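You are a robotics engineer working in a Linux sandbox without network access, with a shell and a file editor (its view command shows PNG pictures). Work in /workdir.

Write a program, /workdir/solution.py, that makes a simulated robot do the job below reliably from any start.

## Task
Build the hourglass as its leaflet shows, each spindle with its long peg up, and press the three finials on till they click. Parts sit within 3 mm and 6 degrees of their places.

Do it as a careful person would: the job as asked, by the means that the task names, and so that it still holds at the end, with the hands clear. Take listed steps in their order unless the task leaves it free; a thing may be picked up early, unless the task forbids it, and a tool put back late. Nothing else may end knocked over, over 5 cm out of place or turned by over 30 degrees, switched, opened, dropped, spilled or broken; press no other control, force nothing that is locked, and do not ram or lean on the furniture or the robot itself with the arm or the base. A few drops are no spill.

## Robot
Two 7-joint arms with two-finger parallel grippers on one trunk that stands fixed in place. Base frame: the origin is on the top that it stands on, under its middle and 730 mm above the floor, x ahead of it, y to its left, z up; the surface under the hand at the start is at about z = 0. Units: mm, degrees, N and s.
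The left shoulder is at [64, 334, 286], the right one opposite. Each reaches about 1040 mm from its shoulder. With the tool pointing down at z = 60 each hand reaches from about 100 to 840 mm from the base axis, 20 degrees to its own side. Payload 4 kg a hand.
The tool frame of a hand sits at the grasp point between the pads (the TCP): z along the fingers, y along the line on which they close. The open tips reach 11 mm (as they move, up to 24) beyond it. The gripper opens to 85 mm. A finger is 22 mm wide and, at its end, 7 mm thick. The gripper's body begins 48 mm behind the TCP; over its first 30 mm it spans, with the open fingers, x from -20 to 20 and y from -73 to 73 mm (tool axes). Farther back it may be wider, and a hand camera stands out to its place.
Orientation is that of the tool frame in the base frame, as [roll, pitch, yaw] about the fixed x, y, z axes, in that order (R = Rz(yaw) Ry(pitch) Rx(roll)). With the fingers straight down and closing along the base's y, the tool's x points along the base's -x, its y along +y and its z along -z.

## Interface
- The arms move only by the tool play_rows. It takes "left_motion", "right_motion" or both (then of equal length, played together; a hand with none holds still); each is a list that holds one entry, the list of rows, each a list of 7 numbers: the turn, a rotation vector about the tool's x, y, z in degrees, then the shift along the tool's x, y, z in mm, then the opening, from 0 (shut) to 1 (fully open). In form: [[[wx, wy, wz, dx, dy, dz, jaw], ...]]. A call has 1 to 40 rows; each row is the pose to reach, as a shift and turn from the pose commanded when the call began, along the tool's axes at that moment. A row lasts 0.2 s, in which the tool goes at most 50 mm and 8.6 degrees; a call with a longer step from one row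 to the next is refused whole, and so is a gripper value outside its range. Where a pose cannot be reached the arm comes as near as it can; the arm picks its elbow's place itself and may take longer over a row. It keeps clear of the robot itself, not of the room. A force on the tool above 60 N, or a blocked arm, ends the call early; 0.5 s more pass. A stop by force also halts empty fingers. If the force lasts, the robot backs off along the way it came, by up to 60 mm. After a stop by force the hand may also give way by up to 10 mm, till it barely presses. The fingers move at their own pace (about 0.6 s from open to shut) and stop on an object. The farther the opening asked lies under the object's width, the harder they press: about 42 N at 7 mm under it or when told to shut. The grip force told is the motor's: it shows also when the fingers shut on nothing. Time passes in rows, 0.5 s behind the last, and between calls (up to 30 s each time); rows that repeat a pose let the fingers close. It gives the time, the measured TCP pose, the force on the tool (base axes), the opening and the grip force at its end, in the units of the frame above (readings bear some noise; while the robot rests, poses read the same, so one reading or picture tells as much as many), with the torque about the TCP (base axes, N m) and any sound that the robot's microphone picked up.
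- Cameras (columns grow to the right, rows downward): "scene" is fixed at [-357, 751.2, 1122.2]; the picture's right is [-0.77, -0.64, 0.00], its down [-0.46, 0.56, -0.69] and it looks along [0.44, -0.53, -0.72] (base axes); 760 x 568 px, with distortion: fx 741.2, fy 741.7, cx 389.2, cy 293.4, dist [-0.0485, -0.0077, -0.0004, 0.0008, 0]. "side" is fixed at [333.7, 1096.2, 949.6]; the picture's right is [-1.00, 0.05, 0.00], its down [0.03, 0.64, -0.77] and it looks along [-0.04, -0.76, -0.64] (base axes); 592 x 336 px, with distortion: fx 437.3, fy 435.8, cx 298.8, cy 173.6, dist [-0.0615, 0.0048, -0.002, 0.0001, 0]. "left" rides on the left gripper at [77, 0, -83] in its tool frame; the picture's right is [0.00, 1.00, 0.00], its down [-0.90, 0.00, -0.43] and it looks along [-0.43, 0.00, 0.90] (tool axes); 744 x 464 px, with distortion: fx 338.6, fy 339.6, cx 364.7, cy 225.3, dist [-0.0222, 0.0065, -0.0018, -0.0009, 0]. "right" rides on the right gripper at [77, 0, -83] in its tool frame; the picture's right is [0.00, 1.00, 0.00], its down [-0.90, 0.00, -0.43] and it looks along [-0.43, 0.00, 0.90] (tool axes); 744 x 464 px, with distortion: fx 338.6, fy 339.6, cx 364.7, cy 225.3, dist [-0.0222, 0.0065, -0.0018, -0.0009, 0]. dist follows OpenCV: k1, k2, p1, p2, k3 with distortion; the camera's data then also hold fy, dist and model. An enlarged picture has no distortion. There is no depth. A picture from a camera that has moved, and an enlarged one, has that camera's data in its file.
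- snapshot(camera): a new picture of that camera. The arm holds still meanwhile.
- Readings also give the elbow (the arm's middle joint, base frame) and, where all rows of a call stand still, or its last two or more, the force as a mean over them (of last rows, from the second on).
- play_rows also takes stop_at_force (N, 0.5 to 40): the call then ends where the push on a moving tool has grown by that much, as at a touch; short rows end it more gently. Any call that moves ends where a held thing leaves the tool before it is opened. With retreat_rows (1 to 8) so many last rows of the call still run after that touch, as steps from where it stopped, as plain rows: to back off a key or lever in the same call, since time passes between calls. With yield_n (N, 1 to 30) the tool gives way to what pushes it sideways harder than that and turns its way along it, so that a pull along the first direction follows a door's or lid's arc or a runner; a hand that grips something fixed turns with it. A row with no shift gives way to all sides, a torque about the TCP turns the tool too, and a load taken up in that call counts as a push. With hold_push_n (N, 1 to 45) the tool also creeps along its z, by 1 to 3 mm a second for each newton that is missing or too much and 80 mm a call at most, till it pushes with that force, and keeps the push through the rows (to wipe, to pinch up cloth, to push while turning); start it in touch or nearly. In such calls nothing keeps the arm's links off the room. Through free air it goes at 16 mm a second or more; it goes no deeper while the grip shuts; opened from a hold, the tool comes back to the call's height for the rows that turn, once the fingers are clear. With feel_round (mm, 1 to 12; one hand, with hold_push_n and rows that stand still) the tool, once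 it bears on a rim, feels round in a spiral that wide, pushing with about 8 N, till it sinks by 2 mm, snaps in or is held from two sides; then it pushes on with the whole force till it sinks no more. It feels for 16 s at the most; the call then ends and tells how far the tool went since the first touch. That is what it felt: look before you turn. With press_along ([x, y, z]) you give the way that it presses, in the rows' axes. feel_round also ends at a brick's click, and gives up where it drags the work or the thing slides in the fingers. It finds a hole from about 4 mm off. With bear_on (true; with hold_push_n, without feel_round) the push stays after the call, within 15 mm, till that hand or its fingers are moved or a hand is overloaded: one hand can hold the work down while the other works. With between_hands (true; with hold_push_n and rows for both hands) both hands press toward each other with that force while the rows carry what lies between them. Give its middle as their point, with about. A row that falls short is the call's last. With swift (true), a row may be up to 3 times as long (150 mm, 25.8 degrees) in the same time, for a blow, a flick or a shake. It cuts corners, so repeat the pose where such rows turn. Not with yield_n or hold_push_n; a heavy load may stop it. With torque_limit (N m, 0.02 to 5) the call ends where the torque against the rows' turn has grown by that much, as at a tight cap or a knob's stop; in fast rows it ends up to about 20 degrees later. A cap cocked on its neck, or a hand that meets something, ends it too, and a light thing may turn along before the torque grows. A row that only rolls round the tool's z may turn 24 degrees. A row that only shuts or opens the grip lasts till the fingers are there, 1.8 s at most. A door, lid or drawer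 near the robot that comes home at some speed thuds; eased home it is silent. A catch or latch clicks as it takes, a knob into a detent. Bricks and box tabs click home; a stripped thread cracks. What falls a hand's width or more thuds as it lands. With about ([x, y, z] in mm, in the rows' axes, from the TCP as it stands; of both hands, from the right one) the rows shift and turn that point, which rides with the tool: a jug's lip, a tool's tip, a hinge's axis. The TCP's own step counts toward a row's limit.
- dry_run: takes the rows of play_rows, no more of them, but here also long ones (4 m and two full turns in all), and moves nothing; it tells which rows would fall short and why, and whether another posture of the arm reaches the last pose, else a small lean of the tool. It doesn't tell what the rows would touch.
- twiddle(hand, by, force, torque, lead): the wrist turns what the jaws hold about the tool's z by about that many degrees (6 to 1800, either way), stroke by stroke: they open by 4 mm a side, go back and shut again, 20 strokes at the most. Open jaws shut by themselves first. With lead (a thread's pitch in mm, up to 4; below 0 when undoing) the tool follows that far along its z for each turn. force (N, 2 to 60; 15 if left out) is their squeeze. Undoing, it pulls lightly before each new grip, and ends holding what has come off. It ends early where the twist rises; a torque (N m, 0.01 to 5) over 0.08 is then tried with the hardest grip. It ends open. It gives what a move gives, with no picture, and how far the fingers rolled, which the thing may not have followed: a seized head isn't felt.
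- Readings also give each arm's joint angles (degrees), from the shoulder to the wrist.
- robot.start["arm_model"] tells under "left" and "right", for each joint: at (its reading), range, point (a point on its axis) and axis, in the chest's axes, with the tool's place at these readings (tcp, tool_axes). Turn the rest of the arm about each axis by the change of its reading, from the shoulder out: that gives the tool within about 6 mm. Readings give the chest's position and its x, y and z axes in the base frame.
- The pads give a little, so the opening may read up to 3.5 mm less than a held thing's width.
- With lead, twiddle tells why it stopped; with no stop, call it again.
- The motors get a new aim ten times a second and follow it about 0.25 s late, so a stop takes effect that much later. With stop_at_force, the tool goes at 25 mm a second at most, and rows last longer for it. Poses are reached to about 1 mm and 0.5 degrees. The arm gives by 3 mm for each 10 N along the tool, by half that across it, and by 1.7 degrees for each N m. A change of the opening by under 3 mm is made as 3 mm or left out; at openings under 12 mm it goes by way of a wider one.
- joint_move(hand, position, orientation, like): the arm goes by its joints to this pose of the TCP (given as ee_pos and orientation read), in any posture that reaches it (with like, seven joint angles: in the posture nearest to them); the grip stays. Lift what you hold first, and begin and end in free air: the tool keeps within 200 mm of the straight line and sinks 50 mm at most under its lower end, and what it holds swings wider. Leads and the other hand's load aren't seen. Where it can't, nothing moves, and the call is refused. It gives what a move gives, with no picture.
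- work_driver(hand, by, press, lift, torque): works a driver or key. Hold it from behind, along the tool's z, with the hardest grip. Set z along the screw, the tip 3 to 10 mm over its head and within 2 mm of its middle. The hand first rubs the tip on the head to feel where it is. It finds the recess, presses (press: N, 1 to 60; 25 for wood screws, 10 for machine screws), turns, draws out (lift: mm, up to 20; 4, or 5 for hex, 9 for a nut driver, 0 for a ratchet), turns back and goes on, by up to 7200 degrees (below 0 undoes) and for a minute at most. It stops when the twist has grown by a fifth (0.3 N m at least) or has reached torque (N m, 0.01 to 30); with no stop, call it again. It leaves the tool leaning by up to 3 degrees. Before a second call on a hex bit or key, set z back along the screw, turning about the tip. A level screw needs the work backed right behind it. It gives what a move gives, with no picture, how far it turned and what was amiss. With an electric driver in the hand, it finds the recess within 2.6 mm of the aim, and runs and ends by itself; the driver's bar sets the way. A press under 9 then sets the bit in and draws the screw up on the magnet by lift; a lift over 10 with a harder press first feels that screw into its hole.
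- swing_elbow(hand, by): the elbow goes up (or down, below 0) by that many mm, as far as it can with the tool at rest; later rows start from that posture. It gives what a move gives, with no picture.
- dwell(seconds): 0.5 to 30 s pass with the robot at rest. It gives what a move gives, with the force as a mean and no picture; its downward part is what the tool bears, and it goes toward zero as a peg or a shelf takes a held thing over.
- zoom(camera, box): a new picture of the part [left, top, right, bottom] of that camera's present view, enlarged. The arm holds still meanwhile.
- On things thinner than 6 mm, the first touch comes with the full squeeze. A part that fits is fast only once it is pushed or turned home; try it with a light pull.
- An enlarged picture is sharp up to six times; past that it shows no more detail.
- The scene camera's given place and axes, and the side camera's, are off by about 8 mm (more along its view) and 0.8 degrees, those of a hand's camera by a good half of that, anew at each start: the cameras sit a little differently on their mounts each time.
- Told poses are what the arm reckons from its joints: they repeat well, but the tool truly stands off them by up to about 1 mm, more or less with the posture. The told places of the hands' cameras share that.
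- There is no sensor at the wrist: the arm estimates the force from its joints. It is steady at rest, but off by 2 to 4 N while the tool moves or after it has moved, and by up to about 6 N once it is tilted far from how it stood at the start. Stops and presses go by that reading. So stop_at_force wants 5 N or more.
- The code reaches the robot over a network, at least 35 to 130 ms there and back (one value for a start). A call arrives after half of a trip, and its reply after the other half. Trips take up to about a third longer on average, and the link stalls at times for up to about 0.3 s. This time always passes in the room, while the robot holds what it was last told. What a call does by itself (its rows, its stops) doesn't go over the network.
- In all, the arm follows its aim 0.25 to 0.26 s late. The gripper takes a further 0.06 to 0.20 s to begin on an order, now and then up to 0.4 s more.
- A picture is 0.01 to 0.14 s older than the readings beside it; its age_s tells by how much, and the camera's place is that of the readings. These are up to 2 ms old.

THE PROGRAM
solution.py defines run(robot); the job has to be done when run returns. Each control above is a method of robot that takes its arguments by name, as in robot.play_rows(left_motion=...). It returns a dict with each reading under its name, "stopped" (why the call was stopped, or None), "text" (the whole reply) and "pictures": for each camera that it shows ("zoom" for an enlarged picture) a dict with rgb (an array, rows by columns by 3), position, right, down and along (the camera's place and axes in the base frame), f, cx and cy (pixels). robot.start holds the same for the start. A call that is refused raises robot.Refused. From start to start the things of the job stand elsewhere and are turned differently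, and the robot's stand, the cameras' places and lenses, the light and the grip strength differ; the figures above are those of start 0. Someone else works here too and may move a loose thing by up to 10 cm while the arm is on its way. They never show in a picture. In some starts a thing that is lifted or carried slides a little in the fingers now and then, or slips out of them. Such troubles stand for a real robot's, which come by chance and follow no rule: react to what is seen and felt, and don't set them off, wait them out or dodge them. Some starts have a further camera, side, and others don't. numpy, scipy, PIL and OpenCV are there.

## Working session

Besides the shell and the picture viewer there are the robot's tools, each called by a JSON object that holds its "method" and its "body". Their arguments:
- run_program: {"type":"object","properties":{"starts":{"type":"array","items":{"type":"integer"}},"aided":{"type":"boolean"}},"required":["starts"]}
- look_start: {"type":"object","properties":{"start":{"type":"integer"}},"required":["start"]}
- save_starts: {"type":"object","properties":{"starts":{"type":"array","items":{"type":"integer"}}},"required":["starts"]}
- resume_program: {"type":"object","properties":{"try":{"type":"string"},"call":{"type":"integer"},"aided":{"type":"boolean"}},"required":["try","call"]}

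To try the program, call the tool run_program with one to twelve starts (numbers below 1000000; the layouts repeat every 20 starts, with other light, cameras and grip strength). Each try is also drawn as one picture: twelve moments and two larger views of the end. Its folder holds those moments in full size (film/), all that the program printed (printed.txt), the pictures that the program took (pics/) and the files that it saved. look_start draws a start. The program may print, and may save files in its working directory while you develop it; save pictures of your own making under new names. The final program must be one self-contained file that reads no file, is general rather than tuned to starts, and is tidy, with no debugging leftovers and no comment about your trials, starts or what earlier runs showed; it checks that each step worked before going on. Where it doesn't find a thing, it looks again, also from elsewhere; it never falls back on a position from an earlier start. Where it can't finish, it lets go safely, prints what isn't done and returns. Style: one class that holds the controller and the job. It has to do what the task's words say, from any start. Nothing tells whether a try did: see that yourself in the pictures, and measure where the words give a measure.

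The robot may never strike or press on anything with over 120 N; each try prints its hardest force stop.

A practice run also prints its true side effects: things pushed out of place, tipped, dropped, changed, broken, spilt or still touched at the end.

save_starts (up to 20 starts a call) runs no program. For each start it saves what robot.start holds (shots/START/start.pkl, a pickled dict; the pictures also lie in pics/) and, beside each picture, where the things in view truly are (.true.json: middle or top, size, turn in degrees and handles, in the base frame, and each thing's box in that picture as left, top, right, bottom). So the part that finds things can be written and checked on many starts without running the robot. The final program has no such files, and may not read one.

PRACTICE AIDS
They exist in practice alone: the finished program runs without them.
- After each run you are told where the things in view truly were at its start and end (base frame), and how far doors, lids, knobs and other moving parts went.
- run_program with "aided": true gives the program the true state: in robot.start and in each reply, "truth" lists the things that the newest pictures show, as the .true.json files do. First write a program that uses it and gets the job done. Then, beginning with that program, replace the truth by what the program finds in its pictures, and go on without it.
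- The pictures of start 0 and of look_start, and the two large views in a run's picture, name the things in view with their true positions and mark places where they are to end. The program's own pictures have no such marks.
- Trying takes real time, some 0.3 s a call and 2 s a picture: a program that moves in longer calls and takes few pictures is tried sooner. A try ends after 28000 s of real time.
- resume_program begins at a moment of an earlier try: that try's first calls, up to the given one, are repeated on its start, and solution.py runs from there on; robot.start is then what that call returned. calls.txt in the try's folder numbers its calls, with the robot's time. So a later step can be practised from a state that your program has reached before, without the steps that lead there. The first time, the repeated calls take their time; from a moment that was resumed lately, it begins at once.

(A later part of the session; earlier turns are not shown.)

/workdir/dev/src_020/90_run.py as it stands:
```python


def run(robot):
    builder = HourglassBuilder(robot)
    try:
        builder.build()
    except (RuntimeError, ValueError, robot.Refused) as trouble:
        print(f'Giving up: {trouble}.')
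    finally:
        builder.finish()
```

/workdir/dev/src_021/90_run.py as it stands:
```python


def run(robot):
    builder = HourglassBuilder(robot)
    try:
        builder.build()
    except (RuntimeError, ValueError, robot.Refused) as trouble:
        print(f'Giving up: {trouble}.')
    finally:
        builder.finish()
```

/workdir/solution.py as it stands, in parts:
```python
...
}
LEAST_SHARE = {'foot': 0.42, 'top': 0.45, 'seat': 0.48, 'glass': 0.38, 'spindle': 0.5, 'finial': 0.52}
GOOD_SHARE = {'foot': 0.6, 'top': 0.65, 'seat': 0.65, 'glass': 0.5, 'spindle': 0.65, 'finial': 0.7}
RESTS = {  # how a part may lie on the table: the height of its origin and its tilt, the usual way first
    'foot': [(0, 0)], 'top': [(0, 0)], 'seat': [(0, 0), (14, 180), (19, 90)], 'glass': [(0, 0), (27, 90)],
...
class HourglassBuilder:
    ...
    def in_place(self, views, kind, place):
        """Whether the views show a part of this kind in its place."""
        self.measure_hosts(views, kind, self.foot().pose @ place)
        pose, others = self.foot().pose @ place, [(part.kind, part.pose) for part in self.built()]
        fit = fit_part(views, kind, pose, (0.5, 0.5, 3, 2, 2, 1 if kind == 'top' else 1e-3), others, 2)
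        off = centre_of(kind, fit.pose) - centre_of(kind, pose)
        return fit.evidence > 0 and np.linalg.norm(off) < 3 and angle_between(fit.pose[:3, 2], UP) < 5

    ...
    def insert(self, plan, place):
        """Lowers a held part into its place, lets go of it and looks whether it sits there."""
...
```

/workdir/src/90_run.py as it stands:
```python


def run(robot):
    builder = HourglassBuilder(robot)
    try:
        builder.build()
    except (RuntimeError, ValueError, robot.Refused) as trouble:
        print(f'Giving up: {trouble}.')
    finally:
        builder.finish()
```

{"method": "run_program", "body": {"starts": [1,2,9,12,15,17], "aided": true}}

```text
start 1: the program ran to its end; ended at 604 s after 290 calls; force stops 0; side effects: none; picture: runs/023_start1/film.png
truly, at the start (base frame, mm): hourglass foot middle [306.0, -104.0, 11.0], turned -72.0 degrees; cork seat middle [422.0, -34.0, 7.0], turned -101.0 degrees; sand glass middle [204.0, -306.0, 72.0], turned 153.0 degrees; knobbed hourglass top middle [364.0, -341.0, 16.0], turned 75.0 degrees; turned spindle middle [519.0, 166.0, 21.0], turned -113.0 degrees; turned spindle middle [500.0, 120.0, 21.0], turned -113.0 degrees; turned spindle middle [480.0, 74.0, 21.0], turned -113.0 degrees; acorn finial middle [481.0, -53.0, 13.0], turned -60.0 degrees; acorn finial middle [199.0, 375.0, 13.0], turned -94.0 degrees; acorn finial middle [446.0, 362.0, 13.0], turned -51.0 degrees; hourglass leaflet middle [623.0, -284.0, 133.0], turned -90.0 degrees; spindle cradle middle [493.0, 122.0, 9.0], turned -113.0 degrees
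truly, at the end (base frame, mm): hourglass foot middle [306.0, -104.0, 11.0], turned -72.0 degrees; cork seat middle [306.0, -104.0, 24.0], turned 144.0 degrees; sand glass middle [306.0, -105.0, 94.0], turned 144.0 degrees; knobbed hourglass top middle [364.0, -341.0, 16.0], turned 75.0 degrees; turned spindle middle [519.0, 166.0, 21.0], turned -113.0 degrees; turned spindle middle [500.0, 120.0, 21.0], turned -113.0 degrees; turned spindle middle [480.0, 74.0, 21.0], turned -113.0 degrees; acorn finial middle [517.0, 2.0, 13.0], turned -63.0 degrees; acorn finial middle [199.0, 375.0, 13.0], turned -94.0 degrees; acorn finial middle [446.0, 362.0, 13.0], turned -51.0 degrees; turned bowl middle [435.0, 670.0, 28.0], turned -90.0 degrees
mode 2 undone 7 sim 604 calls 289 setbacks 1 real 1043 cpu 212

start 2: the program ran to its end; ended at 526 s after 251 calls; force stops 0; side effects: none; picture: runs/023_start2/film.png
truly, at the start (base frame, mm): hourglass foot middle [465.0, 116.0, 11.0], turned 78.0 degrees; cork seat middle [291.0, 25.0, 7.0], turned -13.0 degrees; sand glass middle [262.0, -147.0, 72.0], turned 74.0 degrees; knobbed hourglass top middle [431.0, -211.0, 16.0], turned 104.0 degrees; turned spindle middle [369.0, 387.0, 21.0], turned -116.0 degrees; turned spindle middle [348.0, 342.0, 21.0], turned -116.0 degrees; turned spindle middle [326.0, 297.0, 21.0], turned -116.0 degrees; acorn finial middle [207.0, 174.0, 13.0], turned 89.0 degrees; acorn finial middle [288.0, 193.0, 13.0], turned -153.0 degrees; acorn finial middle [168.0, -12.0, 13.0], turned 103.0 degrees; turned bowl middle [435.0, 720.0, 28.0], turned -90.0 degrees; chuck leaflet middle [634.0, 790.0, 133.0], turned -90.0 degrees; spindle cradle middle [341.0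, 346.0, 9.0], turned -116.0 degrees; hourglass leaflet middle [634.0, -210.0, 133.0], turned -90.0 degrees
truly, at the end (base frame, mm): hourglass foot middle [465.0, 116.0, 11.0], turned 78.0 degrees; cork seat middle [465.0, 116.0, 24.0], turned 107.0 degrees; sand glass middle [465.0, 117.0, 94.0], turned 106.0 degrees; knobbed hourglass top middle [431.0, -211.0, 16.0], turned 104.0 degrees; turned spindle middle [369.0, 387.0, 21.0], turned -116.0 degrees; turned spindle middle [348.0, 342.0, 21.0], turned -116.0 degrees; turned spindle middle [326.0, 297.0, 21.0], turned -116.0 degrees; acorn finial middle [207.0, 174.0, 13.0], turned 89.0 degrees; acorn finial middle [288.0, 193.0, 13.0], turned -153.0 degrees; acorn finial middle [168.0, -12.0, 13.0], turned 103.0 degrees; spindle cradle middle [341.0, 346.0, 9.0], turned -116.0 degrees
mode 2 undone 7 sim 526 calls 250 setbacks 0 real 948 cpu 192

start 9: the program ran to its end; ended at 452 s after 217 calls; force stops 0; side effects: none; picture: runs/023_start9/film.png
truly, at the start (base frame, mm): hourglass foot middle [241.0, -299.0, 11.0], turned -95.0 degrees; cork seat middle [147.0, -456.0, 7.0], turned -61.0 degrees; sand glass middle [114.0, -805.0, 72.0], turned 55.0 degrees; knobbed hourglass top middle [78.0, -594.0, 16.0], turned 105.0 degrees; turned spindle middle [330.0, -73.0, 21.0], turned -92.0 degrees; turned spindle middle [328.0, -123.0, 21.0], turned -92.0 degrees; turned spindle middle [326.0, -173.0, 21.0], turned -92.0 degrees; acorn finial middle [412.0, -312.0, 13.0], turned 5.0 degrees; acorn finial middle [10.0, -124.0, 13.0], turned -152.0 degrees; acorn finial middle [278.0, 22.0, 13.0], turned 45.0 degrees; hourglass leaflet middle [411.0, -684.0, 133.0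], turned -104.0 degrees; spindle cradle middle [321.0, -122.0, 9.0], turned -92.0 degrees
truly, at the end (base frame, mm): hourglass foot middle [241.0, -298.0, 11.0], turned -95.0 degrees; cork seat middle [241.0, -298.0, 24.0], turned -77.0 degrees; sand glass middle [242.0, -298.0, 94.0], turned 8.0 degrees; knobbed hourglass top middle [78.0, -594.0, 16.0], turned 105.0 degrees; turned spindle middle [330.0, -73.0, 21.0], turned -92.0 degrees; turned spindle middle [328.0, -123.0, 21.0], turned -92.0 degrees; turned spindle middle [326.0, -173.0, 21.0], turned -92.0 degrees; acorn finial middle [412.0, -312.0, 13.0], turned 5.0 degrees; acorn finial middle [10.0, -124.0, 13.0], turned -152.0 degrees; acorn finial middle [278.0, 22.0, 13.0], turned 45.0 degrees; chuck leaflet middle [534.0, 340.0, 133.0], turned -90.0 degrees; turned bowl middle [335.0, 270.0, 28.0], turned -90.0 degrees; hourglass leaflet middle [411.0, -684.0, 133.0], turned -104.0 degrees; centring plug middle [180.0, 275.0, 13.0], turned -90.0 degrees
mode 1 undone 7 sim 452 calls 216 setbacks 0 real 906 cpu 210

start 12: the program ran to its end; ended at 406 s after 173 calls; force stops 0; side effects: none; picture: runs/023_start12/film.png
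truly, at the start (base frame, mm): hourglass foot middle [228.0, -325.0, 11.0], turned 150.0 degrees; cork seat middle [383.0, -101.0, 7.0], turned 18.0 degrees; sand glass middle [438.0, -464.0, 72.0], turned 100.0 degrees; knobbed hourglass top middle [481.0, -267.0, 16.0], turned -88.0 degrees; turned spindle middle [204.0, 30.0, 21.0], turned -55.0 degrees; turned spindle middle [232.0, -11.0, 21.0], turned -55.0 degrees; turned spindle middle [261.0, -52.0, 21.0], turned -55.0 degrees; acorn finial middle [395.0, 124.0, 13.0], turned -82.0 degrees; acorn finial middle [70.0, 119.0, 13.0], turned 66.0 degrees; acorn finial middle [284.0, -161.0, 13.0], turned -121.0 degrees; hourglass leaflet middle [622.0, -61.0, 133.0], turned -45.0 degrees; spindle cradle middle [226.0, -15.0, 9.0], turned -55.0 degrees
truly, at the end (base frame, mm): hourglass foot middle [228.0, -325.0, 11.0], turned 151.0 degrees; cork seat middle [228.0, -325.0, 24.0], turned 67.0 degrees; sand glass middle [229.0, -326.0, 94.0], turned 173.0 degrees; knobbed hourglass top middle [481.0, -267.0, 16.0], turned -88.0 degrees; turned spindle middle [204.0, 30.0, 21.0], turned -55.0 degrees; turned spindle middle [232.0, -11.0, 21.0], turned -55.0 degrees; turned spindle middle [261.0, -52.0, 21.0], turned -55.0 degrees; acorn finial middle [395.0, 124.0, 13.0], turned -82.0 degrees; acorn finial middle [70.0, 119.0, 13.0], turned 66.0 degrees; acorn finial middle [284.0, -161.0, 13.0], turned -121.0 degrees
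mode 0 undone 7 sim 406 calls 173 setbacks 0 real 767 cpu 176

start 15: the program ran to its end; ended at 448 s after 209 calls; force stops 0; side effects: none; picture: runs/023_start15/film.png
truly, at the start (base frame, mm): hourglass foot middle [493.0, -1.0, 11.0], turned 69.0 degrees; cork seat middle [116.0, -144.0, 7.0], turned 31.0 degrees; sand glass middle [243.0, -197.0, 72.0], turned -143.0 degrees; knobbed hourglass top middle [196.0, -348.0, 16.0], turned -164.0 degrees; turned spindle middle [318.0, 251.0, 21.0], turned -92.0 degrees; turned spindle middle [316.0, 201.0, 21.0], turned -92.0 degrees; turned spindle middle [314.0, 151.0, 21.0], turned -92.0 degrees; acorn finial middle [177.0, 195.0, 13.0], turned -126.0 degrees; acorn finial middle [197.0, -119.0, 13.0], turned 29.0 degrees; acorn finial middle [342.0, -51.0, 13.0], turned -86.0 degrees; hourglass leaflet middle [469.0, -347.0, 133.0], turned -81.0 degrees; spindle cradle middle [308.0, 201.0, 9.0], turned -92.0 degrees
truly, at the end (base frame, mm): hourglass foot middle [493.0, -1.0, 11.0], turned 69.0 degrees; cork seat middle [493.0, -2.0, 24.0], turned 148.0 degrees; sand glass middle [493.0, -2.0, 94.0], turned -116.0 degrees; knobbed hourglass top middle [196.0, -348.0, 16.0], turned -164.0 degrees; turned spindle middle [318.0, 251.0, 21.0], turned -92.0 degrees; turned spindle middle [316.0, 201.0, 21.0], turned -92.0 degrees; turned spindle middle [314.0, 151.0, 21.0], turned -92.0 degrees; acorn finial middle [177.0, 195.0, 13.0], turned -126.0 degrees; acorn finial middle [197.0, -119.0, 13.0], turned 29.0 degrees; acorn finial middle [342.0, -51.0, 13.0], turned -86.0 degrees; hourglass leaflet middle [469.0, -347.0, 133.0], turned -81.0 degrees; centring plug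 middle [230.0, 625.0, 13.0], turned -90.0 degrees; turned bowl middle [385.0, 620.0, 28.0], turned -90.0 degrees
mode 1 undone 7 sim 448 calls 208 setbacks 0 real 820 cpu 184

start 17: the program ran to its end; ended at 465 s after 222 calls; force stops 0; side effects: none; picture: runs/023_start17/film.png
truly, at the start (base frame, mm): hourglass foot middle [263.0, -122.0, 11.0], turned 23.0 degrees; cork seat middle [239.0, -317.0, 7.0], turned 103.0 degrees; sand glass middle [401.0, -112.0, 72.0], turned 53.0 degrees; knobbed hourglass top middle [379.0, -338.0, 16.0], turned -120.0 degrees; turned spindle middle [485.0, 305.0, 21.0], turned -79.0 degrees; turned spindle middle [494.0, 256.0, 21.0], turned -79.0 degrees; turned spindle middle [504.0, 207.0, 21.0], turned -79.0 degrees; acorn finial middle [300.0, 152.0, 13.0], turned -136.0 degrees; acorn finial middle [274.0, 32.0, 13.0], turned -98.0 degrees; acorn finial middle [391.0, -26.0, 13.0], turned 23.0 degrees; spindle cradle middle [487.0, 254.0, 9.0], turned -79.0 degrees; hourglass leaflet middle [584.0, -260.0, 133.0], turned -90.0 degrees
truly, at the end (base frame, mm): hourglass foot middle [263.0, -122.0, 11.0], turned 23.0 degrees; cork seat middle [262.0, -122.0, 24.0], turned 112.0 degrees; sand glass middle [262.0, -122.0, 94.0], turned 100.0 degrees; knobbed hourglass top middle [379.0, -338.0, 16.0], turned -120.0 degrees; turned spindle middle [485.0, 305.0, 21.0], turned -79.0 degrees; turned spindle middle [494.0, 256.0, 21.0], turned -79.0 degrees; turned spindle middle [504.0, 207.0, 21.0], turned -79.0 degrees; acorn finial middle [300.0, 152.0, 13.0], turned -136.0 degrees; acorn finial middle [274.0, 32.0, 13.0], turned -98.0 degrees; acorn finial middle [391.0, -26.0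, 13.0], turned 23.0 degrees; spindle cradle middle [487.0, 254.0, 9.0], turned -79.0 degrees; hourglass leaflet middle [584.0, -260.0, 133.0], turned -90.0 degrees; turned bowl middle [385.0, 670.0, 28.0], turned -90.0 degrees
truly, parts that move: window sash turns from 0 (shut) to 80 (open) degrees: 0 at the start, 0 to 0 on the way, 0 at the end
mode 1 undone 7 sim 465 calls 221 setbacks 0 real 857 cpu 202
```

```bash
cd /workdir && for s in 1 2 9 12 15 17; do echo "== $s"; sed -n '/^MODE/,$p' runs/023_start$s/log.txt | grep -E "MODE|FORGET|Setback|noted|> set_down|> take|PLACED|LOAD seat|thud" | cut -c1-120; done
```

```text
== 1
MODE 2
> take left seat 17
> set_down left
   LOAD seat share 0.59 best 0.94 n 121 moved [-0.01  0.69 -3.8 ] 16.2 off [ 1.5 -0.3 -0.5] tilt 106.2/88
Setback: things have shifted since the move was planned.
> set_down left
   LOAD seat share 0.95 best 0.95 n 112 moved [0.08 0.01 0.06] 0.3 off [-1.   0.9  0.2] tilt 179.7/14
> take left seat 17
> set_down left
   LOAD seat share 0.96 best 0.96 n 112 moved [-0.15  0.58 -0.51] 1.4 off [ 0.5 -0.7  0.1] tilt 88.4/90
> take right seat 17
> set_down right
   LOAD seat share 0.61 best 0.61 n 322 moved [-1.18 -0.02  0.72] 0.2 off [-0.4  0.1 -0.6] tilt 90.2/90
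> take right seat 17
> set_down right
   LOAD seat share 0.68 best 0.68 n 309 moved [0.2  0.06 0.84] 1.2 off [-0.9  0.5 -1.8] tilt 1.3/180
FORGET
   PLACED seat False share 0.00 n 0 tilt 0.0 untold
   noted seat 21 [221.49 117.91   7.  ] untold
> take left seat 21
> set_down left
   LOAD seat share 0.96 best 0.96 n 108 moved [-1.02  0.63 -0.17] 1.5 off [ 0.1 -1.4 -0. ] tilt 88.5/90
> take left seat 21
   LOAD seat share 0.90 best 0.90 n 278 moved [-0.75  0.48  1.61] 1.6 off [ 1.1 -0.4 -0.4] tilt 1.8/2
   PLACED seat True share 0.85 n 268 tilt 0.3 off [ 0.7 -0.5  0.8] tilt 0.3/0
> take left glass 16
   PLACED glass True share 0.55 n 534 tilt 0.3 off [-0.5 -0.1 -0.5] tilt 0.3/0
== 2
MODE 2
> take left seat 17
> set_down left
   LOAD seat share 0.93 best 0.93 n 109 moved [ 0.4   0.18 -1.05] 1.5 off [ 0.2 -0.7  0. ] tilt 88.3/90
> take right seat 17
> set_down right
   LOAD seat share 0.75 best 0.75 n 288 moved [-0.34  0.09  0.49] 1.5 off [ 0.1 -0.4 -1.2] tilt 1.2/180
FORGET
   PLACED seat False share 0.46 n 883 tilt 7.2 untold
   noted seat 21 [279.76  60.22   7.  ] untold
> take left seat 21
> set_down left
   LOAD seat share 0.97 best 0.97 n 88 moved [-0.15  0.15 -0.12] 1.4 off [-0.2 -0.3 -0.8] tilt 88.7/90
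> take left seat 21
   LOAD seat share 0.87 best 0.87 n 288 moved [0.02 0.17 0.03] 0.2 off [ 0.3  0.7 -0.9] tilt 0.2/1
   PLACED seat True share 0.85 n 257 tilt 0.3 off [ 0.2 -0.   0.3] tilt 0.3/0
> take left glass 16
   PLACED glass True share 0.67 n 622 tilt 0.3 off [-1.  -0.6  0.6] tilt 0.3/0
== 9
MODE 1
> take right seat 17
> set_down right
   LOAD seat share 0.94 best 0.94 n 88 moved [-0.21 -0.15 -1.05] 3.4 off [0.8 0.4 0.3] tilt 86.8/90
FORGET
   PLACED seat False share 0.00 n 0 tilt 0.0 off [  19.4 -426.1    5. ] tilt 0.0/90
   noted seat 21 [224.05 125.37  19.  ] off [ 0.  -0.6  0. ] tilt 90.0/90
> take right seat 21
   LOAD seat share 0.90 best 0.90 n 306 moved [-0.5  -0.14  0.51] 0.3 off [ 0.  -0.2 -0.2] tilt 0.3/0
   PLACED seat True share 0.89 n 281 tilt 0.1 off [0.6 0.1 0.2] tilt 0.1/0
> take right glass 16
   PLACED glass True share 0.64 n 619 tilt 0.2 off [0.3 0.5 0. ] tilt 0.2/0
== 12
MODE 0
FORGET
   PLACED seat False share 0.48 n 844 tilt 2.8 off [-153.1 -222.3   14.9] tilt 2.8/0
   noted seat 21 [ 383.24 -100.3     7.  ] off [0.2 0.7 0. ] tilt 0.0/0
> take left seat 21
   LOAD seat share 0.88 best 0.88 n 326 moved [-0.41 -0.35  0.67] 0.0 off [ 0.5 -0.2 -0.9] tilt 0.0/0
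   PLACED seat True share 0.84 n 290 tilt 0.2 off [ 0.8 -0.4 -0.4] tilt 0.2/0
> take right glass 16
   PLACED glass True share 0.64 n 618 tilt 0.1 off [-0.1  0.3 -0.2] tilt 0.1/0
== 15
MODE 1
> take right seat 17
> set_down right
   LOAD seat share 0.96 best 0.96 n 86 moved [ 0.68  0.42 -1.37] 2.4 off [ 0.9 -0.4  0.5] tilt 87.5/88
FORGET
   PLACED seat False share 0.43 n 739 tilt 2.6 off [272.9  -4.3   2.6] tilt 2.6/90
   noted seat 21 [221.32   4.42  19.  ] off [0.3 0.4 0. ] tilt 90.0/90
> take left seat 21
   LOAD seat share 0.90 best 0.90 n 304 moved [ 0.21 -0.33  0.6 ] 0.9 off [-0.1 -1.1 -0.4] tilt 0.6/1
   PLACED seat True share 0.86 n 273 tilt 0.5 off [-1.1 -0.6  0.2] tilt 0.5/0
> take left glass 16
   PLACED glass True share 0.68 n 634 tilt 0.4 off [-0.9 -0.1  0.9] tilt 0.4/0
== 17
MODE 1
> take right seat 17
> set_down right
   LOAD seat share 0.98 best 0.98 n 83 moved [ 0.06  0.47 -0.68] 4.3 off [ 0.3 -0.   0.2] tilt 85.7/90
FORGET
   PLACED seat False share 0.00 n 0 tilt 0.0 off [  44.  -358.2    5. ] tilt 0.0/90
   noted seat 21 [218.46 237.53  19.  ] off [-0.5  0.5  0. ] tilt 90.0/90
> take left seat 21
   LOAD seat share 0.82 best 0.82 n 293 moved [-0.07  0.53 -0.99] 1.9 off [-1.3  0.7  0.3] tilt 1.8/1
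   PLACED seat True share 0.85 n 310 tilt 0.2 off [-1.2  0.5  0.8] tilt 0.2/0
> take right glass 16
   PLACED glass True share 0.49 n 618 tilt 0.1 off [ 0.2 -0.   1. ] tilt 0.1/0
```

```bash
cd /workdir && for f in runs/01[5-8]*/log.txt runs/02*/log.txt; do awk -v f=$(basename $(dirname $f)) '/^> (search|insert)/{c=$2} /PLACED/{ if ($7>0) print c,$2,$3,$5,$7,$9,f}' $f; done > /tmp/placed.txt; python - <<'E'
import numpy as np,collections
d=collections.defaultdict(list)
for l in open('/tmp/placed.txt'):
    c,k,r,s,n,t,f=l.split(); d[c,k,r].append((float(s),int(n),float(t),f))
for key in sorted(d):
    v=sorted(d[key]); print(key,len(v),np.quantile([x[0] for x in v],[0,.05,.5,.95,1]).round(2), v if len(v)<4 else (v[-3:] if key[2]=='False' else v[:2]))
E
```

```text
('insert', 'finial', 'True') 38 [0.76 0.77 0.84 0.88 0.92] [(0.76, 156, 0.6, '016_start32'), (0.77, 161, 0.3, '017_start44')]
('insert', 'glass', 'True') 56 [0.46 0.5  0.58 0.67 0.76] [(0.46, 621, 0.1, '017_start45'), (0.49, 531, 0.0, '018_start57')]
('insert', 'seat', 'False') 1 [0.65 0.65 0.65 0.65 0.65] [(0.65, 331, 0.9, '022_start71')]
('insert', 'seat', 'True') 55 [0.75 0.77 0.83 0.88 0.9 ] [(0.75, 292, 0.7, '022_start66'), (0.76, 290, 0.8, '016_start32')]
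('insert', 'spindle', 'True') 146 [0.51 0.63 0.72 0.79 0.82] [(0.51, 583, 0.5, '018_start31'), (0.56, 568, 0.3, '018_start55')]
('insert', 'top', 'True') 46 [0.7  0.7  0.76 0.81 0.83] [(0.7, 416, 0.5, '022_start71'), (0.7, 422, 0.6, '022_start72')]
('search', 'finial', 'False') 10 [0.2  0.21 0.25 0.34 0.35] [(0.3, 486, 1.9, '016_start33'), (0.32, 400, 2.7, '020_start53'), (0.35, 396, 3.5, '017_start46')]
('search', 'glass', 'False') 4 [0.23 0.23 0.26 0.3  0.3 ] [(0.25, 1651, 1.6, '016_start23'), (0.28, 1392, 0.8, '016_start32'), (0.3, 1788, 0.9, '016_start23')]
('search', 'seat', 'False') 8 [0.35 0.36 0.4  0.47 0.48] [(0.43, 739, 2.6, '023_start15'), (0.46, 883, 7.2, '023_start2'), (0.48, 844, 2.8, '023_start12')]
('search', 'seat', 'True') 1 [0.61 0.61 0.61 0.61 0.61] [(0.61, 897, 3.3, '022_start71')]
('search', 'spindle', 'False') 1 [0.17 0.17 0.17 0.17 0.17] [(0.17, 1641, 1.9, '016_start34')]
('search', 'top', 'False') 12 [0.14 0.17 0.22 0.31 0.34] [(0.26, 1139, 1.0, '016_start26'), (0.28, 1498, 0.7, '015_start27'), (0.34, 1042, 1.4, '015_start27')]
```

```bash
cd /workdir && python - <<'E'
import sys; sys.path.insert(0,'/workdir/dev'); from ed import *
sub('15',"RESTS = {","PLACED_SHARE = {'top': 0.5, 'seat': 0.6, 'glass': 0.39, 'spindle': 0.42, 'finial': 0.55}\nRESTS = {")
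sub('15',"LEAST_SHARE = {","# The share of a part's edges that must be found for it to be there, to be well seen, and to sit in its place.\nLEAST_SHARE = {")
sub('40',"return fit.evidence > 0 and np.linalg.norm(off) < 3","return fit.share > PLACED_SHARE[kind] and np.linalg.norm(off) < 3")
E
dev/build.sh src/90_run.py; awk 'length>120' solution.py; export OMP_NUM_THREADS=1; sed -n 70,100p dev/sim.py; (timeout 500 python dev/sim.py 0.1 0.1 11 31 5 > /tmp/s1.txt 2>&1 & timeout 500 python dev/sim.py 0.1 0.1 6 26 8 > /tmp/s2.txt 2>&1; wait); cat /tmp/s1.txt /tmp/s2.txt | cut -c1-300; dev/build.sh dev/harness.py dev/job1.py
```

```text
    def lower(s,hand,goal,*a): s.slide(hand,goal); return 0
    def press(s,*a): s.clicks+=1
    def search(s,kind,place):
        for h in S.HANDS: s.park(h)
        s.scan(s.last_seen.pop(kind,np.zeros(3))*[1,1,0],(330,400,470)); s.note(*s.fallen.pop()).stray=True
    def persist(s,attempts,done,action,*a):
        def act(*a):
            try: action(*a)
            except RuntimeError as e:
                if str(e) not in('slipped','moved'): s.events.append(str(e))
                raise
        return super().persist(attempts,done,act,*a)
    def set_down(s,hand): s.events.append('set '+s.load[hand].kind); super().set_down(hand)
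def brief(ev): return '; '.join(k+(f' x{n}' if (n:=len(list(g)))>1 else '') for k,g in S.itertools.groupby(ev))
if __name__=='__main__':
    pd,pm=float(sys.argv[1]),float(sys.argv[2])
    for seed in map(int,sys.argv[3:]):
        t=time.process_time(); B=Sim(seed%20,seed,pd,pm)
        with contextlib.redirect_stdout(io.StringIO()): B.build(); u=B.undone(); B.finish()
        print(seed,'FAIL '+u[0] if u else 'ok',f'{time.process_time()-t:.0f}s',brief(B.events)[-420:] if u or len(B.events)<1 or os.environ.get('V') else len(B.events),flush=True)
11 ok 193s 2
31 ok 156s 4
5 ok 95s 3
6 ok 102s 5
26 ok 60s 1
8 ok 63s 
```

{"method": "run_program", "body": {"starts": [73,74,75,76,77,78,79,80,81,82,83,84], "aided": false}}

```text
start 73: the program ran to its end; ended at 747 s after 363 calls; force stops 0; side effects: none; picture: runs/024_start73/film.png
truly, at the start (base frame, mm): hourglass foot middle [354.0, -126.0, 11.0], turned -70.0 degrees; cork seat middle [172.0, -230.0, 7.0], turned -96.0 degrees; sand glass middle [200.0, -296.0, 72.0], turned -100.0 degrees; knobbed hourglass top middle [389.0, -450.0, 16.0], turned 15.0 degrees; turned spindle middle [484.0, 168.0, 21.0], turned -79.0 degrees; turned spindle middle [493.0, 119.0, 21.0], turned -79.0 degrees; turned spindle middle [502.0, 70.0, 21.0], turned -79.0 degrees; acorn finial middle [201.0, -98.0, 13.0], turned -30.0 degrees; acorn finial middle [248.0, 258.0, 13.0], turned 129.0 degrees; acorn finial middle [211.0, 58.0, 13.0], turned -35.0 degrees; hourglass leaflet middle [605.0, -286.0, 133.0], turned -94.0 degrees; spindle cradle middle [485.0, 118.0, 9.0], turned -79.0 degrees
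truly, at the end (base frame, mm): hourglass foot middle [353.0, -126.0, 11.0], turned -70.0 degrees; cork seat middle [354.0, -126.0, 24.0], turned -47.0 degrees; sand glass middle [354.0, -125.0, 94.0], turned 162.0 degrees; knobbed hourglass top middle [354.0, -126.0, 178.0], turned 50.0 degrees; turned spindle middle [346.0, -170.0, 100.0], turned 96.0 degrees; turned spindle middle [396.0, -110.0, 100.0], turned -159.0 degrees; turned spindle middle [319.0, -97.0, 100.0], turned -40.0 degrees; acorn finial middle [319.0, -97.0, 191.0], turned -57.0 degrees; acorn finial middle [395.0, -110.0, 191.0], turned -177.0 degrees; acorn finial middle [346.0, -170.0, 191.0], turned 61.0 degrees; hourglass leaflet middle [605.0, -286.0, 133.0], turned -94.0 degrees; turned bowl middle [435.0, 570.0, 28.0], turned -90.0 degrees; chuck leaflet middle [634.0, 640.0, 133.0], turned -90.0 degrees; centring plug middle [280.0, 575.0, 13.0], turned -90.0 degrees
undone [] sim 747 calls 362 setbacks 0 real 1967 cpu 252

start 74: the program ran to its end; ended at 858 s after 401 calls; force stops 0; side effects: none; picture: runs/024_start74/film.png
truly, at the start (base frame, mm): hourglass foot middle [395.0, -559.0, 11.0], turned -69.0 degrees; cork seat middle [240.0, -552.0, 7.0], turned 156.0 degrees; sand glass middle [166.0, -688.0, 72.0], turned -49.0 degrees; knobbed hourglass top middle [284.0, -841.0, 16.0], turned -154.0 degrees; turned spindle middle [322.0, -105.0, 21.0], turned -121.0 degrees; turned spindle middle [296.0, -148.0, 21.0], turned -121.0 degrees; turned spindle middle [271.0, -191.0, 21.0], turned -121.0 degrees; acorn finial middle [235.0, -429.0, 13.0], turned -163.0 degrees; acorn finial middle [322.0, -333.0, 13.0], turned 66.0 degrees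; acorn finial middle [369.0, -444.0, 13.0], turned -112.0 degrees; hourglass leaflet middle [628.0, -684.0, 133.0], turned -89.0 degrees; spindle cradle middle [290.0, -145.0, 9.0], turned -121.0 degrees; turned bowl middle [435.0, 270.0, 28.0], turned -90.0 degrees
truly, at the end (base frame, mm): hourglass foot middle [394.0, -559.0, 11.0], turned -69.0 degrees; cork seat middle [394.0, -560.0, 24.0], turned 154.0 degrees; sand glass middle [395.0, -559.0, 94.0], turned -6.0 degrees; knobbed hourglass top middle [394.0, -559.0, 178.0], turned 51.0 degrees; turned spindle middle [437.0, -543.0, 100.0], turned -145.0 degrees; turned spindle middle [360.0, -531.0, 100.0], turned -40.0 degrees; turned spindle middle [387.0, -604.0, 100.0], turned -100.0 degrees; acorn finial middle [360.0, -530.0, 191.0], turned -174.0 degrees; acorn finial middle [437.0, -543.0, 191.0], turned -16.0 degrees; acorn finial middle [387.0, -605.0, 192.0], turned 95.0 degrees; turned bowl middle [435.0, 270.0, 28.0], turned -90.0 degrees; centring plug middle [280.0, 275.0, 13.0], turned -90.0 degrees; chuck leaflet middle [634.0, 340.0, 133.0], turned -90.0 degrees; hourglass leaflet middle [628.0, -684.0, 133.0], turned -89.0 degrees
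undone [] sim 858 calls 401 setbacks 5 real 2222 cpu 323

start 75: the program ran to its end; ended at 807 s after 384 calls; force stops 0; side effects: none; picture: runs/024_start75/film.png
truly, at the start (base frame, mm): hourglass foot middle [493.0, -1.0, 11.0], turned 69.0 degrees; cork seat middle [116.0, -144.0, 7.0], turned 31.0 degrees; sand glass middle [243.0, -197.0, 72.0], turned -143.0 degrees; knobbed hourglass top middle [196.0, -348.0, 16.0], turned -164.0 degrees; turned spindle middle [318.0, 251.0, 21.0], turned -92.0 degrees; turned spindle middle [316.0, 201.0, 21.0], turned -92.0 degrees; turned spindle middle [314.0, 151.0, 21.0], turned -92.0 degrees; acorn finial middle [177.0, 195.0, 13.0], turned -126.0 degrees; acorn finial middle [197.0, -119.0, 13.0], turned 29.0 degrees; acorn finial middle [342.0, -51.0, 13.0], turned -86.0 degrees; hourglass leaflet middle [469.0, -347.0, 133.0], turned -81.0 degrees; spindle cradle middle [308.0, 201.0, 9.0], turned -92.0 degrees
truly, at the end (base frame, mm): hourglass foot middle [493.0, -1.0, 11.0], turned 69.0 degrees; cork seat middle [493.0, -1.0, 24.0], turned 70.0 degrees; sand glass middle [493.0, -1.0, 94.0], turned -115.0 degrees; knobbed hourglass top middle [493.0, -1.0, 178.0], turned -171.0 degrees; turned spindle middle [528.0, 27.0, 100.0], turned 24.0 degrees; turned spindle middle [500.0, -46.0, 100.0], turned -96.0 degrees; turned spindle middle [451.0, 15.0, 100.0], turned 174.0 degrees; acorn finial middle [528.0, 27.0, 191.0], turned -86.0 degrees; acorn finial middle [499.0, -46.0, 191.0], turned 113.0 degrees; acorn finial middle [451.0, 15.0, 191.0], turned -158.0 degrees; hourglass leaflet middle [469.0, -347.0, 133.0], turned -81.0 degrees; turned bowl middle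 [385.0, 620.0, 28.0], turned -90.0 degrees; chuck leaflet middle [584.0, 690.0, 133.0], turned -90.0 degrees
undone [] sim 807 calls 384 setbacks 0 real 2158 cpu 293

start 76: the program ran to its end; ended at 793 s after 373 calls; force stops 0; side effects: none; picture: runs/024_start76/film.png
truly, at the start (base frame, mm): hourglass foot middle [340.0, -161.0, 11.0], turned -159.0 degrees; cork seat middle [97.0, -190.0, 7.0], turned 28.0 degrees; sand glass middle [177.0, -287.0, 72.0], turned -127.0 degrees; knobbed hourglass top middle [289.0, -446.0, 16.0], turned 9.0 degrees; turned spindle middle [380.0, 231.0, 21.0], turned -109.0 degrees; turned spindle middle [364.0, 184.0, 21.0], turned -109.0 degrees; turned spindle middle [348.0, 137.0, 21.0], turned -109.0 degrees; acorn finial middle [140.0, -19.0, 13.0], turned 164.0 degrees; acorn finial middle [253.0, 2.0, 13.0], turned 128.0 degrees; acorn finial middle [204.0, -212.0, 13.0], turned -88.0 degrees; hourglass leaflet middle [534.0, -360.0, 133.0], turned -90.0 degrees; spindle cradle middle [357.0, 186.0, 9.0], turned -109.0 degrees
truly, at the end (base frame, mm): hourglass foot middle [340.0, -161.0, 11.0], turned -159.0 degrees; cork seat middle [340.0, -162.0, 24.0], turned 55.0 degrees; sand glass middle [340.0, -162.0, 94.0], turned -122.0 degrees; knobbed hourglass top middle [339.0, -162.0, 178.0], turned 81.0 degrees; turned spindle middle [295.0, -154.0, 100.0], turned -24.0 degrees; turned spindle middle [355.0, -204.0, 100.0], turned 111.0 degrees; turned spindle middle [368.0, -127.0, 100.0], turned 51.0 degrees; acorn finial middle [355.0, -204.0, 191.0], turned -87.0 degrees; acorn finial middle [295.0, -154.0, 191.0], turned -138.0 degrees; acorn finial middle [368.0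, -127.0, 191.0], turned 147.0 degrees; hourglass leaflet middle [534.0, -360.0, 133.0], turned -90.0 degrees; chuck leaflet middle [534.0, 640.0, 133.0], turned -90.0 degrees
undone [] sim 793 calls 373 setbacks 0 real 2060 cpu 264

start 77: the program ran to its end; ended at 808 s after 368 calls; force stops 0; side effects: none; picture: runs/024_start77/film.png
truly, at the start (base frame, mm): hourglass foot middle [263.0, -122.0, 11.0], turned 23.0 degrees; cork seat middle [239.0, -317.0, 7.0], turned 103.0 degrees; sand glass middle [401.0, -112.0, 72.0], turned 53.0 degrees; knobbed hourglass top middle [379.0, -338.0, 16.0], turned -120.0 degrees; turned spindle middle [485.0, 305.0, 21.0], turned -79.0 degrees; turned spindle middle [494.0, 256.0, 21.0], turned -79.0 degrees; turned spindle middle [504.0, 207.0, 21.0], turned -79.0 degrees; acorn finial middle [300.0, 152.0, 13.0], turned -136.0 degrees; acorn finial middle [274.0, 32.0, 13.0], turned -98.0 degrees; acorn finial middle [391.0, -26.0, 13.0], turned 23.0 degrees; hourglass leaflet middle [584.0, -260.0, 133.0], turned -90.0 degrees; spindle cradle middle [487.0, 254.0, 9.0], turned -79.0 degrees
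truly, at the end (base frame, mm): hourglass foot middle [263.0, -122.0, 11.0], turned 23.0 degrees; cork seat middle [262.0, -122.0, 24.0], turned 120.0 degrees; sand glass middle [262.0, -122.0, 94.0], turned 50.0 degrees; knobbed hourglass top middle [263.0, -122.0, 178.0], turned -97.0 degrees; turned spindle middle [236.0, -158.0, 100.0], turned 54.0 degrees; turned spindle middle [308.0, -127.0, 100.0], turned -6.0 degrees; turned spindle middle [245.0, -81.0, 100.0], turned -82.0 degrees; acorn finial middle [308.0, -128.0, 191.0], turned -86.0 degrees; acorn finial middle [236.0, -158.0, 191.0], turned 47.0 degrees; acorn finial middle [244.0, -81.0, 191.0], turned -154.0 degrees; spindle cradle middle [487.0, 254.0, 9.0], turned -79.0 degrees; hourglass leaflet middle [584.0, -260.0, 133.0], turned -90.0 degrees
undone [] sim 808 calls 367 setbacks 0 real 2071 cpu 272

start 78: the program ran to its end; ended at 765 s after 373 calls; force stops 0; side effects: none; picture: runs/024_start78/film.png
truly, at the start (base frame, mm): hourglass foot middle [424.0, -44.0, 11.0], turned -80.0 degrees; cork seat middle [276.0, 70.0, 7.0], turned 162.0 degrees; sand glass middle [160.0, -313.0, 72.0], turned -79.0 degrees; knobbed hourglass top middle [291.0, -269.0, 16.0], turned -65.0 degrees; turned spindle middle [474.0, 177.0, 21.0], turned -80.0 degrees; turned spindle middle [483.0, 128.0, 21.0], turned -80.0 degrees; turned spindle middle [492.0, 79.0, 21.0], turned -80.0 degrees; acorn finial middle [341.0, 168.0, 13.0], turned 175.0 degrees; acorn finial middle [416.0, 279.0, 13.0], turned -174.0 degrees; acorn finial middle [208.0, 66.0, 13.0], turned 116.0 degrees; spindle cradle middle [475.0, 127.0, 9.0], turned -80.0 degrees; hourglass leaflet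 middle [626.0, -268.0, 133.0], turned -88.0 degrees
truly, at the end (base frame, mm): hourglass foot middle [424.0, -44.0, 11.0], turned -80.0 degrees; cork seat middle [424.0, -44.0, 24.0], turned 164.0 degrees; sand glass middle [424.0, -44.0, 94.0], turned -61.0 degrees; knobbed hourglass top middle [424.0, -44.0, 178.0], turned -80.0 degrees; turned spindle middle [408.0, -86.0, 100.0], turned 71.0 degrees; turned spindle middle [469.0, -36.0, 100.0], turned 11.0 degrees; turned spindle middle [395.0, -9.0, 100.0], turned -65.0 degrees; acorn finial middle [408.0, -86.0, 191.0], turned -36.0 degrees; acorn finial middle [469.0, -36.0, 191.0], turned 132.0 degrees; acorn finial middle [395.0, -9.0, 191.0], turned -172.0 degrees; turned bowl middle [435.0, 670.0, 28.0], turned -90.0 degrees
undone [] sim 764 calls 372 setbacks 0 real 2071 cpu 226

start 79: the program ran to its end; ended at 828 s after 385 calls; force stops 0; side effects: none; picture: runs/024_start79/film.png
truly, at the start (base frame, mm): hourglass foot middle [417.0, -46.0, 11.0], turned -116.0 degrees; cork seat middle [216.0, -24.0, 7.0], turned -177.0 degrees; sand glass middle [352.0, -406.0, 72.0], turned -161.0 degrees; knobbed hourglass top middle [422.0, -260.0, 16.0], turned -13.0 degrees; turned spindle middle [458.0, 254.0, 21.0], turned -68.0 degrees; turned spindle middle [477.0, 207.0, 21.0], turned -68.0 degrees; turned spindle middle [495.0, 161.0, 21.0], turned -68.0 degrees; acorn finial middle [289.0, -87.0, 13.0], turned -166.0 degrees; acorn finial middle [228.0, -94.0, 13.0], turned 69.0 degrees; acorn finial middle [174.0, 114.0, 13.0], turned -127.0 degrees; hourglass leaflet middle [619.0, -269.0, 133.0], turned -91.0 degrees; spindle cradle middle [470.0,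 205.0, 9.0], turned -68.0 degrees
truly, at the end (base frame, mm): hourglass foot middle [417.0, -46.0, 11.0], turned -116.0 degrees; cork seat middle [417.0, -46.0, 24.0], turned -135.0 degrees; sand glass middle [418.0, -46.0, 94.0], turned -90.0 degrees; knobbed hourglass top middle [417.0, -46.0, 178.0], turned 4.0 degrees; turned spindle middle [414.0, -1.0, 100.0], turned 79.0 degrees; turned spindle middle [380.0, -71.0, 100.0], turned 34.0 degrees; turned spindle middle [457.0, -65.0, 100.0], turned -26.0 degrees; acorn finial middle [457.0, -65.0, 191.0], turned -103.0 degrees; acorn finial middle [414.0, -1.0, 191.0], turned 174.0 degrees; acorn finial middle [380.0, -71.0, 191.0], turned -10.0 degrees; hourglass leaflet middle [619.0, -269.0, 133.0], turned -91.0 degrees; turned bowl middle [435.0, 670.0, 28.0], turned -90.0 degrees
undone [] sim 828 calls 383 setbacks 0 real 2163 cpu 273

start 80: the program ran to its end; ended at 695 s after 349 calls; force stops 0; side effects: none; picture: runs/024_start80/film.png
truly, at the start (base frame, mm): hourglass foot middle [153.0, -100.0, 11.0], turned -11.0 degrees; cork seat middle [288.0, -281.0, 7.0], turned 142.0 degrees; sand glass middle [206.0, -271.0, 72.0], turned -70.0 degrees; knobbed hourglass top middle [343.0, -102.0, 16.0], turned -147.0 degrees; turned spindle middle [456.0, 268.0, 21.0], turned -122.0 degrees; turned spindle middle [429.0, 225.0, 21.0], turned -122.0 degrees; turned spindle middle [403.0, 183.0, 21.0], turned -122.0 degrees; acorn finial middle [281.0, 355.0, 13.0], turned 73.0 degrees; acorn finial middle [305.0, 464.0, 13.0], turned -13.0 degrees; acorn finial middle [208.0, 9.0, 13.0], turned -36.0 degrees; hourglass leaflet middle [558.0, -257.0, 133.0],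 turned -89.0 degrees; spindle cradle middle [423.0, 229.0, 9.0], turned -122.0 degrees
truly, at the end (base frame, mm): hourglass foot middle [153.0, -100.0, 11.0], turned -11.0 degrees; cork seat middle [153.0, -100.0, 24.0], turned 133.0 degrees; sand glass middle [152.0, -100.0, 94.0], turned -120.0 degrees; knobbed hourglass top middle [153.0, -100.0, 178.0], turned -131.0 degrees; turned spindle middle [161.0, -56.0, 100.0], turned -116.0 degrees; turned spindle middle [110.0, -115.0, 100.0], turned 19.0 degrees; turned spindle middle [187.0, -129.0, 100.0], turned 140.0 degrees; acorn finial middle [187.0, -129.0, 191.0], turned 42.0 degrees; acorn finial middle [161.0, -55.0, 191.0], turned 111.0 degrees; acorn finial middle [110.0, -115.0, 191.0], turned 157.0 degrees; spindle cradle middle [423.0, 229.0, 9.0], turned -122.0 degrees
undone [] sim 695 calls 349 setbacks 0 real 1860 cpu 244

start 81: the program ran to its end; ended at 918 s after 395 calls; force stops 0; side effects: none; picture: runs/024_start81/film.png
truly, at the start (base frame, mm): hourglass foot middle [306.0, -104.0, 11.0], turned -72.0 degrees; cork seat middle [422.0, -34.0, 7.0], turned -101.0 degrees; sand glass middle [204.0, -306.0, 72.0], turned 153.0 degrees; knobbed hourglass top middle [364.0, -341.0, 16.0], turned 75.0 degrees; turned spindle middle [519.0, 166.0, 21.0], turned -113.0 degrees; turned spindle middle [500.0, 120.0, 21.0], turned -113.0 degrees; turned spindle middle [480.0, 74.0, 21.0], turned -113.0 degrees; acorn finial middle [481.0, -53.0, 13.0], turned -60.0 degrees; acorn finial middle [199.0, 375.0, 13.0], turned -94.0 degrees; acorn finial middle [446.0, 362.0, 13.0], turned -51.0 degrees; hourglass leaflet middle [623.0, -284.0, 133.0], turned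 -90.0 degrees; spindle cradle middle [493.0, 122.0, 9.0], turned -113.0 degrees
truly, at the end (base frame, mm): hourglass foot middle [307.0, -104.0, 11.0], turned -72.0 degrees; cork seat middle [307.0, -104.0, 24.0], turned -108.0 degrees; sand glass middle [307.0, -104.0, 94.0], turned 91.0 degrees; knobbed hourglass top middle [307.0, -104.0, 178.0], turned 168.0 degrees; turned spindle middle [273.0, -74.0, 100.0], turned -56.0 degrees; turned spindle middle [297.0, -148.0, 100.0], turned 78.0 degrees; turned spindle middle [349.0, -89.0, 100.0], turned 18.0 degrees; acorn finial middle [273.0, -74.0, 191.0], turned 112.0 degrees; acorn finial middle [350.0, -89.0, 191.0], turned -141.0 degrees; acorn finial middle [297.0, -148.0, 191.0], turned -125.0 degrees; hourglass leaflet middle [623.0, -284.0, 133.0], turned -90.0 degrees; centring plug middle [280.0, 675.0, 13.0], turned -90.0 degrees; turned bowl middle [435.0, 670.0, 28.0], turned -90.0 degrees
undone [] sim 918 calls 395 setbacks 1 real 2264 cpu 369

start 82: the program ran to its end; ended at 804 s after 411 calls; force stops 0; side effects: none; picture: runs/024_start82/film.png
truly, at the start (base frame, mm): hourglass foot middle [465.0, 116.0, 11.0], turned 78.0 degrees; cork seat middle [291.0, 25.0, 7.0], turned -13.0 degrees; sand glass middle [262.0, -147.0, 72.0], turned 74.0 degrees; knobbed hourglass top middle [431.0, -211.0, 16.0], turned 104.0 degrees; turned spindle middle [369.0, 387.0, 21.0], turned -116.0 degrees; turned spindle middle [348.0, 342.0, 21.0], turned -116.0 degrees; turned spindle middle [326.0, 297.0, 21.0], turned -116.0 degrees; acorn finial middle [207.0, 174.0, 13.0], turned 89.0 degrees; acorn finial middle [288.0, 193.0, 13.0], turned -153.0 degrees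; acorn finial middle [168.0, -12.0, 13.0], turned 103.0 degrees; spindle cradle middle [341.0, 346.0, 9.0], turned -116.0 degrees; hourglass leaflet middle [634.0, -210.0, 133.0], turned -90.0 degrees
truly, at the end (base frame, mm): hourglass foot middle [465.0, 116.0, 11.0], turned 78.0 degrees; cork seat middle [465.0, 116.0, 24.0], turned 20.0 degrees; sand glass middle [465.0, 116.0, 94.0], turned 103.0 degrees; knobbed hourglass top middle [465.0, 116.0, 178.0], turned 78.0 degrees; turned spindle middle [479.0, 73.0, 100.0], turned 123.0 degrees; turned spindle middle [421.0, 125.0, 100.0], turned -11.0 degrees; turned spindle middle [495.0, 150.0, 100.0], turned 48.0 degrees; acorn finial middle [479.0, 73.0, 191.0], turned -116.0 degrees; acorn finial middle [421.0, 125.0, 191.0], turned -73.0 degrees; acorn finial middle [495.0, 150.0, 191.0], turned 120.0 degrees; spindle cradle middle [341.0, 346.0, 9.0], turned -116.0 degrees; hourglass leaflet middle [634.0, -210.0, 133.0], turned -90.0 degrees
undone [] sim 804 calls 411 setbacks 0 real 2227 cpu 258

start 83: the program ran to its end; ended at 869 s after 418 calls; force stops 0; side effects: none; picture: runs/024_start83/film.png
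truly, at the start (base frame, mm): hourglass foot middle [205.0, -24.0, 11.0], turned 137.0 degrees; cork seat middle [197.0, -178.0, 7.0], turned 154.0 degrees; sand glass middle [279.0, -215.0, 72.0], turned 57.0 degrees; knobbed hourglass top middle [207.0, -350.0, 16.0], turned -99.0 degrees; turned spindle middle [380.0, 317.0, 21.0], turned -93.0 degrees; turned spindle middle [377.0, 267.0, 21.0], turned -93.0 degrees; turned spindle middle [375.0, 217.0, 21.0], turned -93.0 degrees; acorn finial middle [437.0, 7.0, 13.0], turned 75.0 degrees; acorn finial middle [36.0, 217.0, 13.0], turned -124.0 degrees; acorn finial middle [251.0, 123.0, 13.0], turned 38.0 degrees; hourglass leaflet middle [521.0, -269.0, 133.0], turned -90.0 degrees; spindle cradle middle [370.0, 268.0, 9.0], turned -93.0 degrees; chuck leaflet middle [534.0, 740.0, 133.0], turned -90.0 degrees; turned bowl middle [335.0, 670.0, 28.0], turned -90.0 degrees
truly, at the end (base frame, mm): hourglass foot middle [205.0, -24.0, 11.0], turned 137.0 degrees; cork seat middle [205.0, -24.0, 24.0], turned 167.0 degrees; sand glass middle [205.0, -24.0, 94.0], turned -11.0 degrees; knobbed hourglass top middle [205.0, -24.0, 178.0], turned 18.0 degrees; turned spindle middle [174.0, -57.0, 100.0], turned -133.0 degrees; turned spindle middle [249.0, -34.0, 100.0], turned -13.0 degrees; turned spindle middle [192.0, 19.0, 100.0], turned 93.0 degrees; acorn finial middle [174.0, -57.0, 191.0], turned 167.0 degrees; acorn finial middle [249.0, -34.0, 191.0], turned 32.0 degrees; acorn finial middle [192.0, 19.0, 191.0], turned -48.0 degrees; hourglass leaflet middle [521.0, -269.0, 133.0], turned -90.0 degrees; spindle cradle middle [370.0, 268.0, 9.0], turned -93.0 degrees; turned bowl middle [335.0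, 670.0, 28.0], turned -90.0 degrees
undone [] sim 869 calls 416 setbacks 0 real 2214 cpu 271

start 84: the program ran to its end; ended at 920 s after 431 calls; force stops 0; side effects: none; picture: runs/024_start84/film.png
truly, at the start (base frame, mm): hourglass foot middle [488.0, 38.0, 11.0], turned 2.0 degrees; cork seat middle [253.0, -188.0, 7.0], turned 84.0 degrees; sand glass middle [307.0, -340.0, 72.0], turned -38.0 degrees; knobbed hourglass top middle [434.0, -114.0, 16.0], turned 175.0 degrees; turned spindle middle [410.0, 245.0, 21.0], turned -95.0 degrees; turned spindle middle [405.0, 195.0, 21.0], turned -95.0 degrees; turned spindle middle [401.0, 146.0, 21.0], turned -95.0 degrees; acorn finial middle [280.0, 14.0, 13.0], turned -150.0 degrees; acorn finial middle [238.0, 267.0, 13.0], turned 99.0 degrees; acorn finial middle [436.0, 364.0, 13.0], turned 111.0 degrees; hourglass leaflet middle [634.0, -310.0, 133.0], turned -90.0 degrees; spindle cradle middle [398.0, 196.0, 9.0], turned -95.0 degrees
truly, at the end (base frame, mm): hourglass foot middle [489.0, 38.0, 11.0], turned 2.0 degrees; cork seat middle [489.0, 38.0, 24.0], turned 118.0 degrees; sand glass middle [489.0, 39.0, 94.0], turned -98.0 degrees; knobbed hourglass top middle [488.0, 38.0, 178.0], turned -117.0 degrees; turned spindle middle [451.0, 14.0, 100.0], turned 47.0 degrees; turned spindle middle [528.0, 17.0, 100.0], turned -28.0 degrees; turned spindle middle [487.0, 83.0, 100.0], turned -88.0 degrees; acorn finial middle [451.0, 14.0, 191.0], turned 64.0 degrees; acorn finial middle [528.0, 17.0, 191.0], turned 137.0 degrees; acorn finial middle [487.0, 83.0, 191.0], turned 169.0 degrees; hourglass leaflet middle [634.0, -310.0, 133.0], turned -90.0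 degrees; turned bowl middle [435.0, 620.0, 28.0], turned -90.0 degrees; centring plug middle [280.0, 625.0, 13.0], turned -90.0 degrees
undone [] sim 920 calls 430 setbacks 2 real 2262 cpu 320
```

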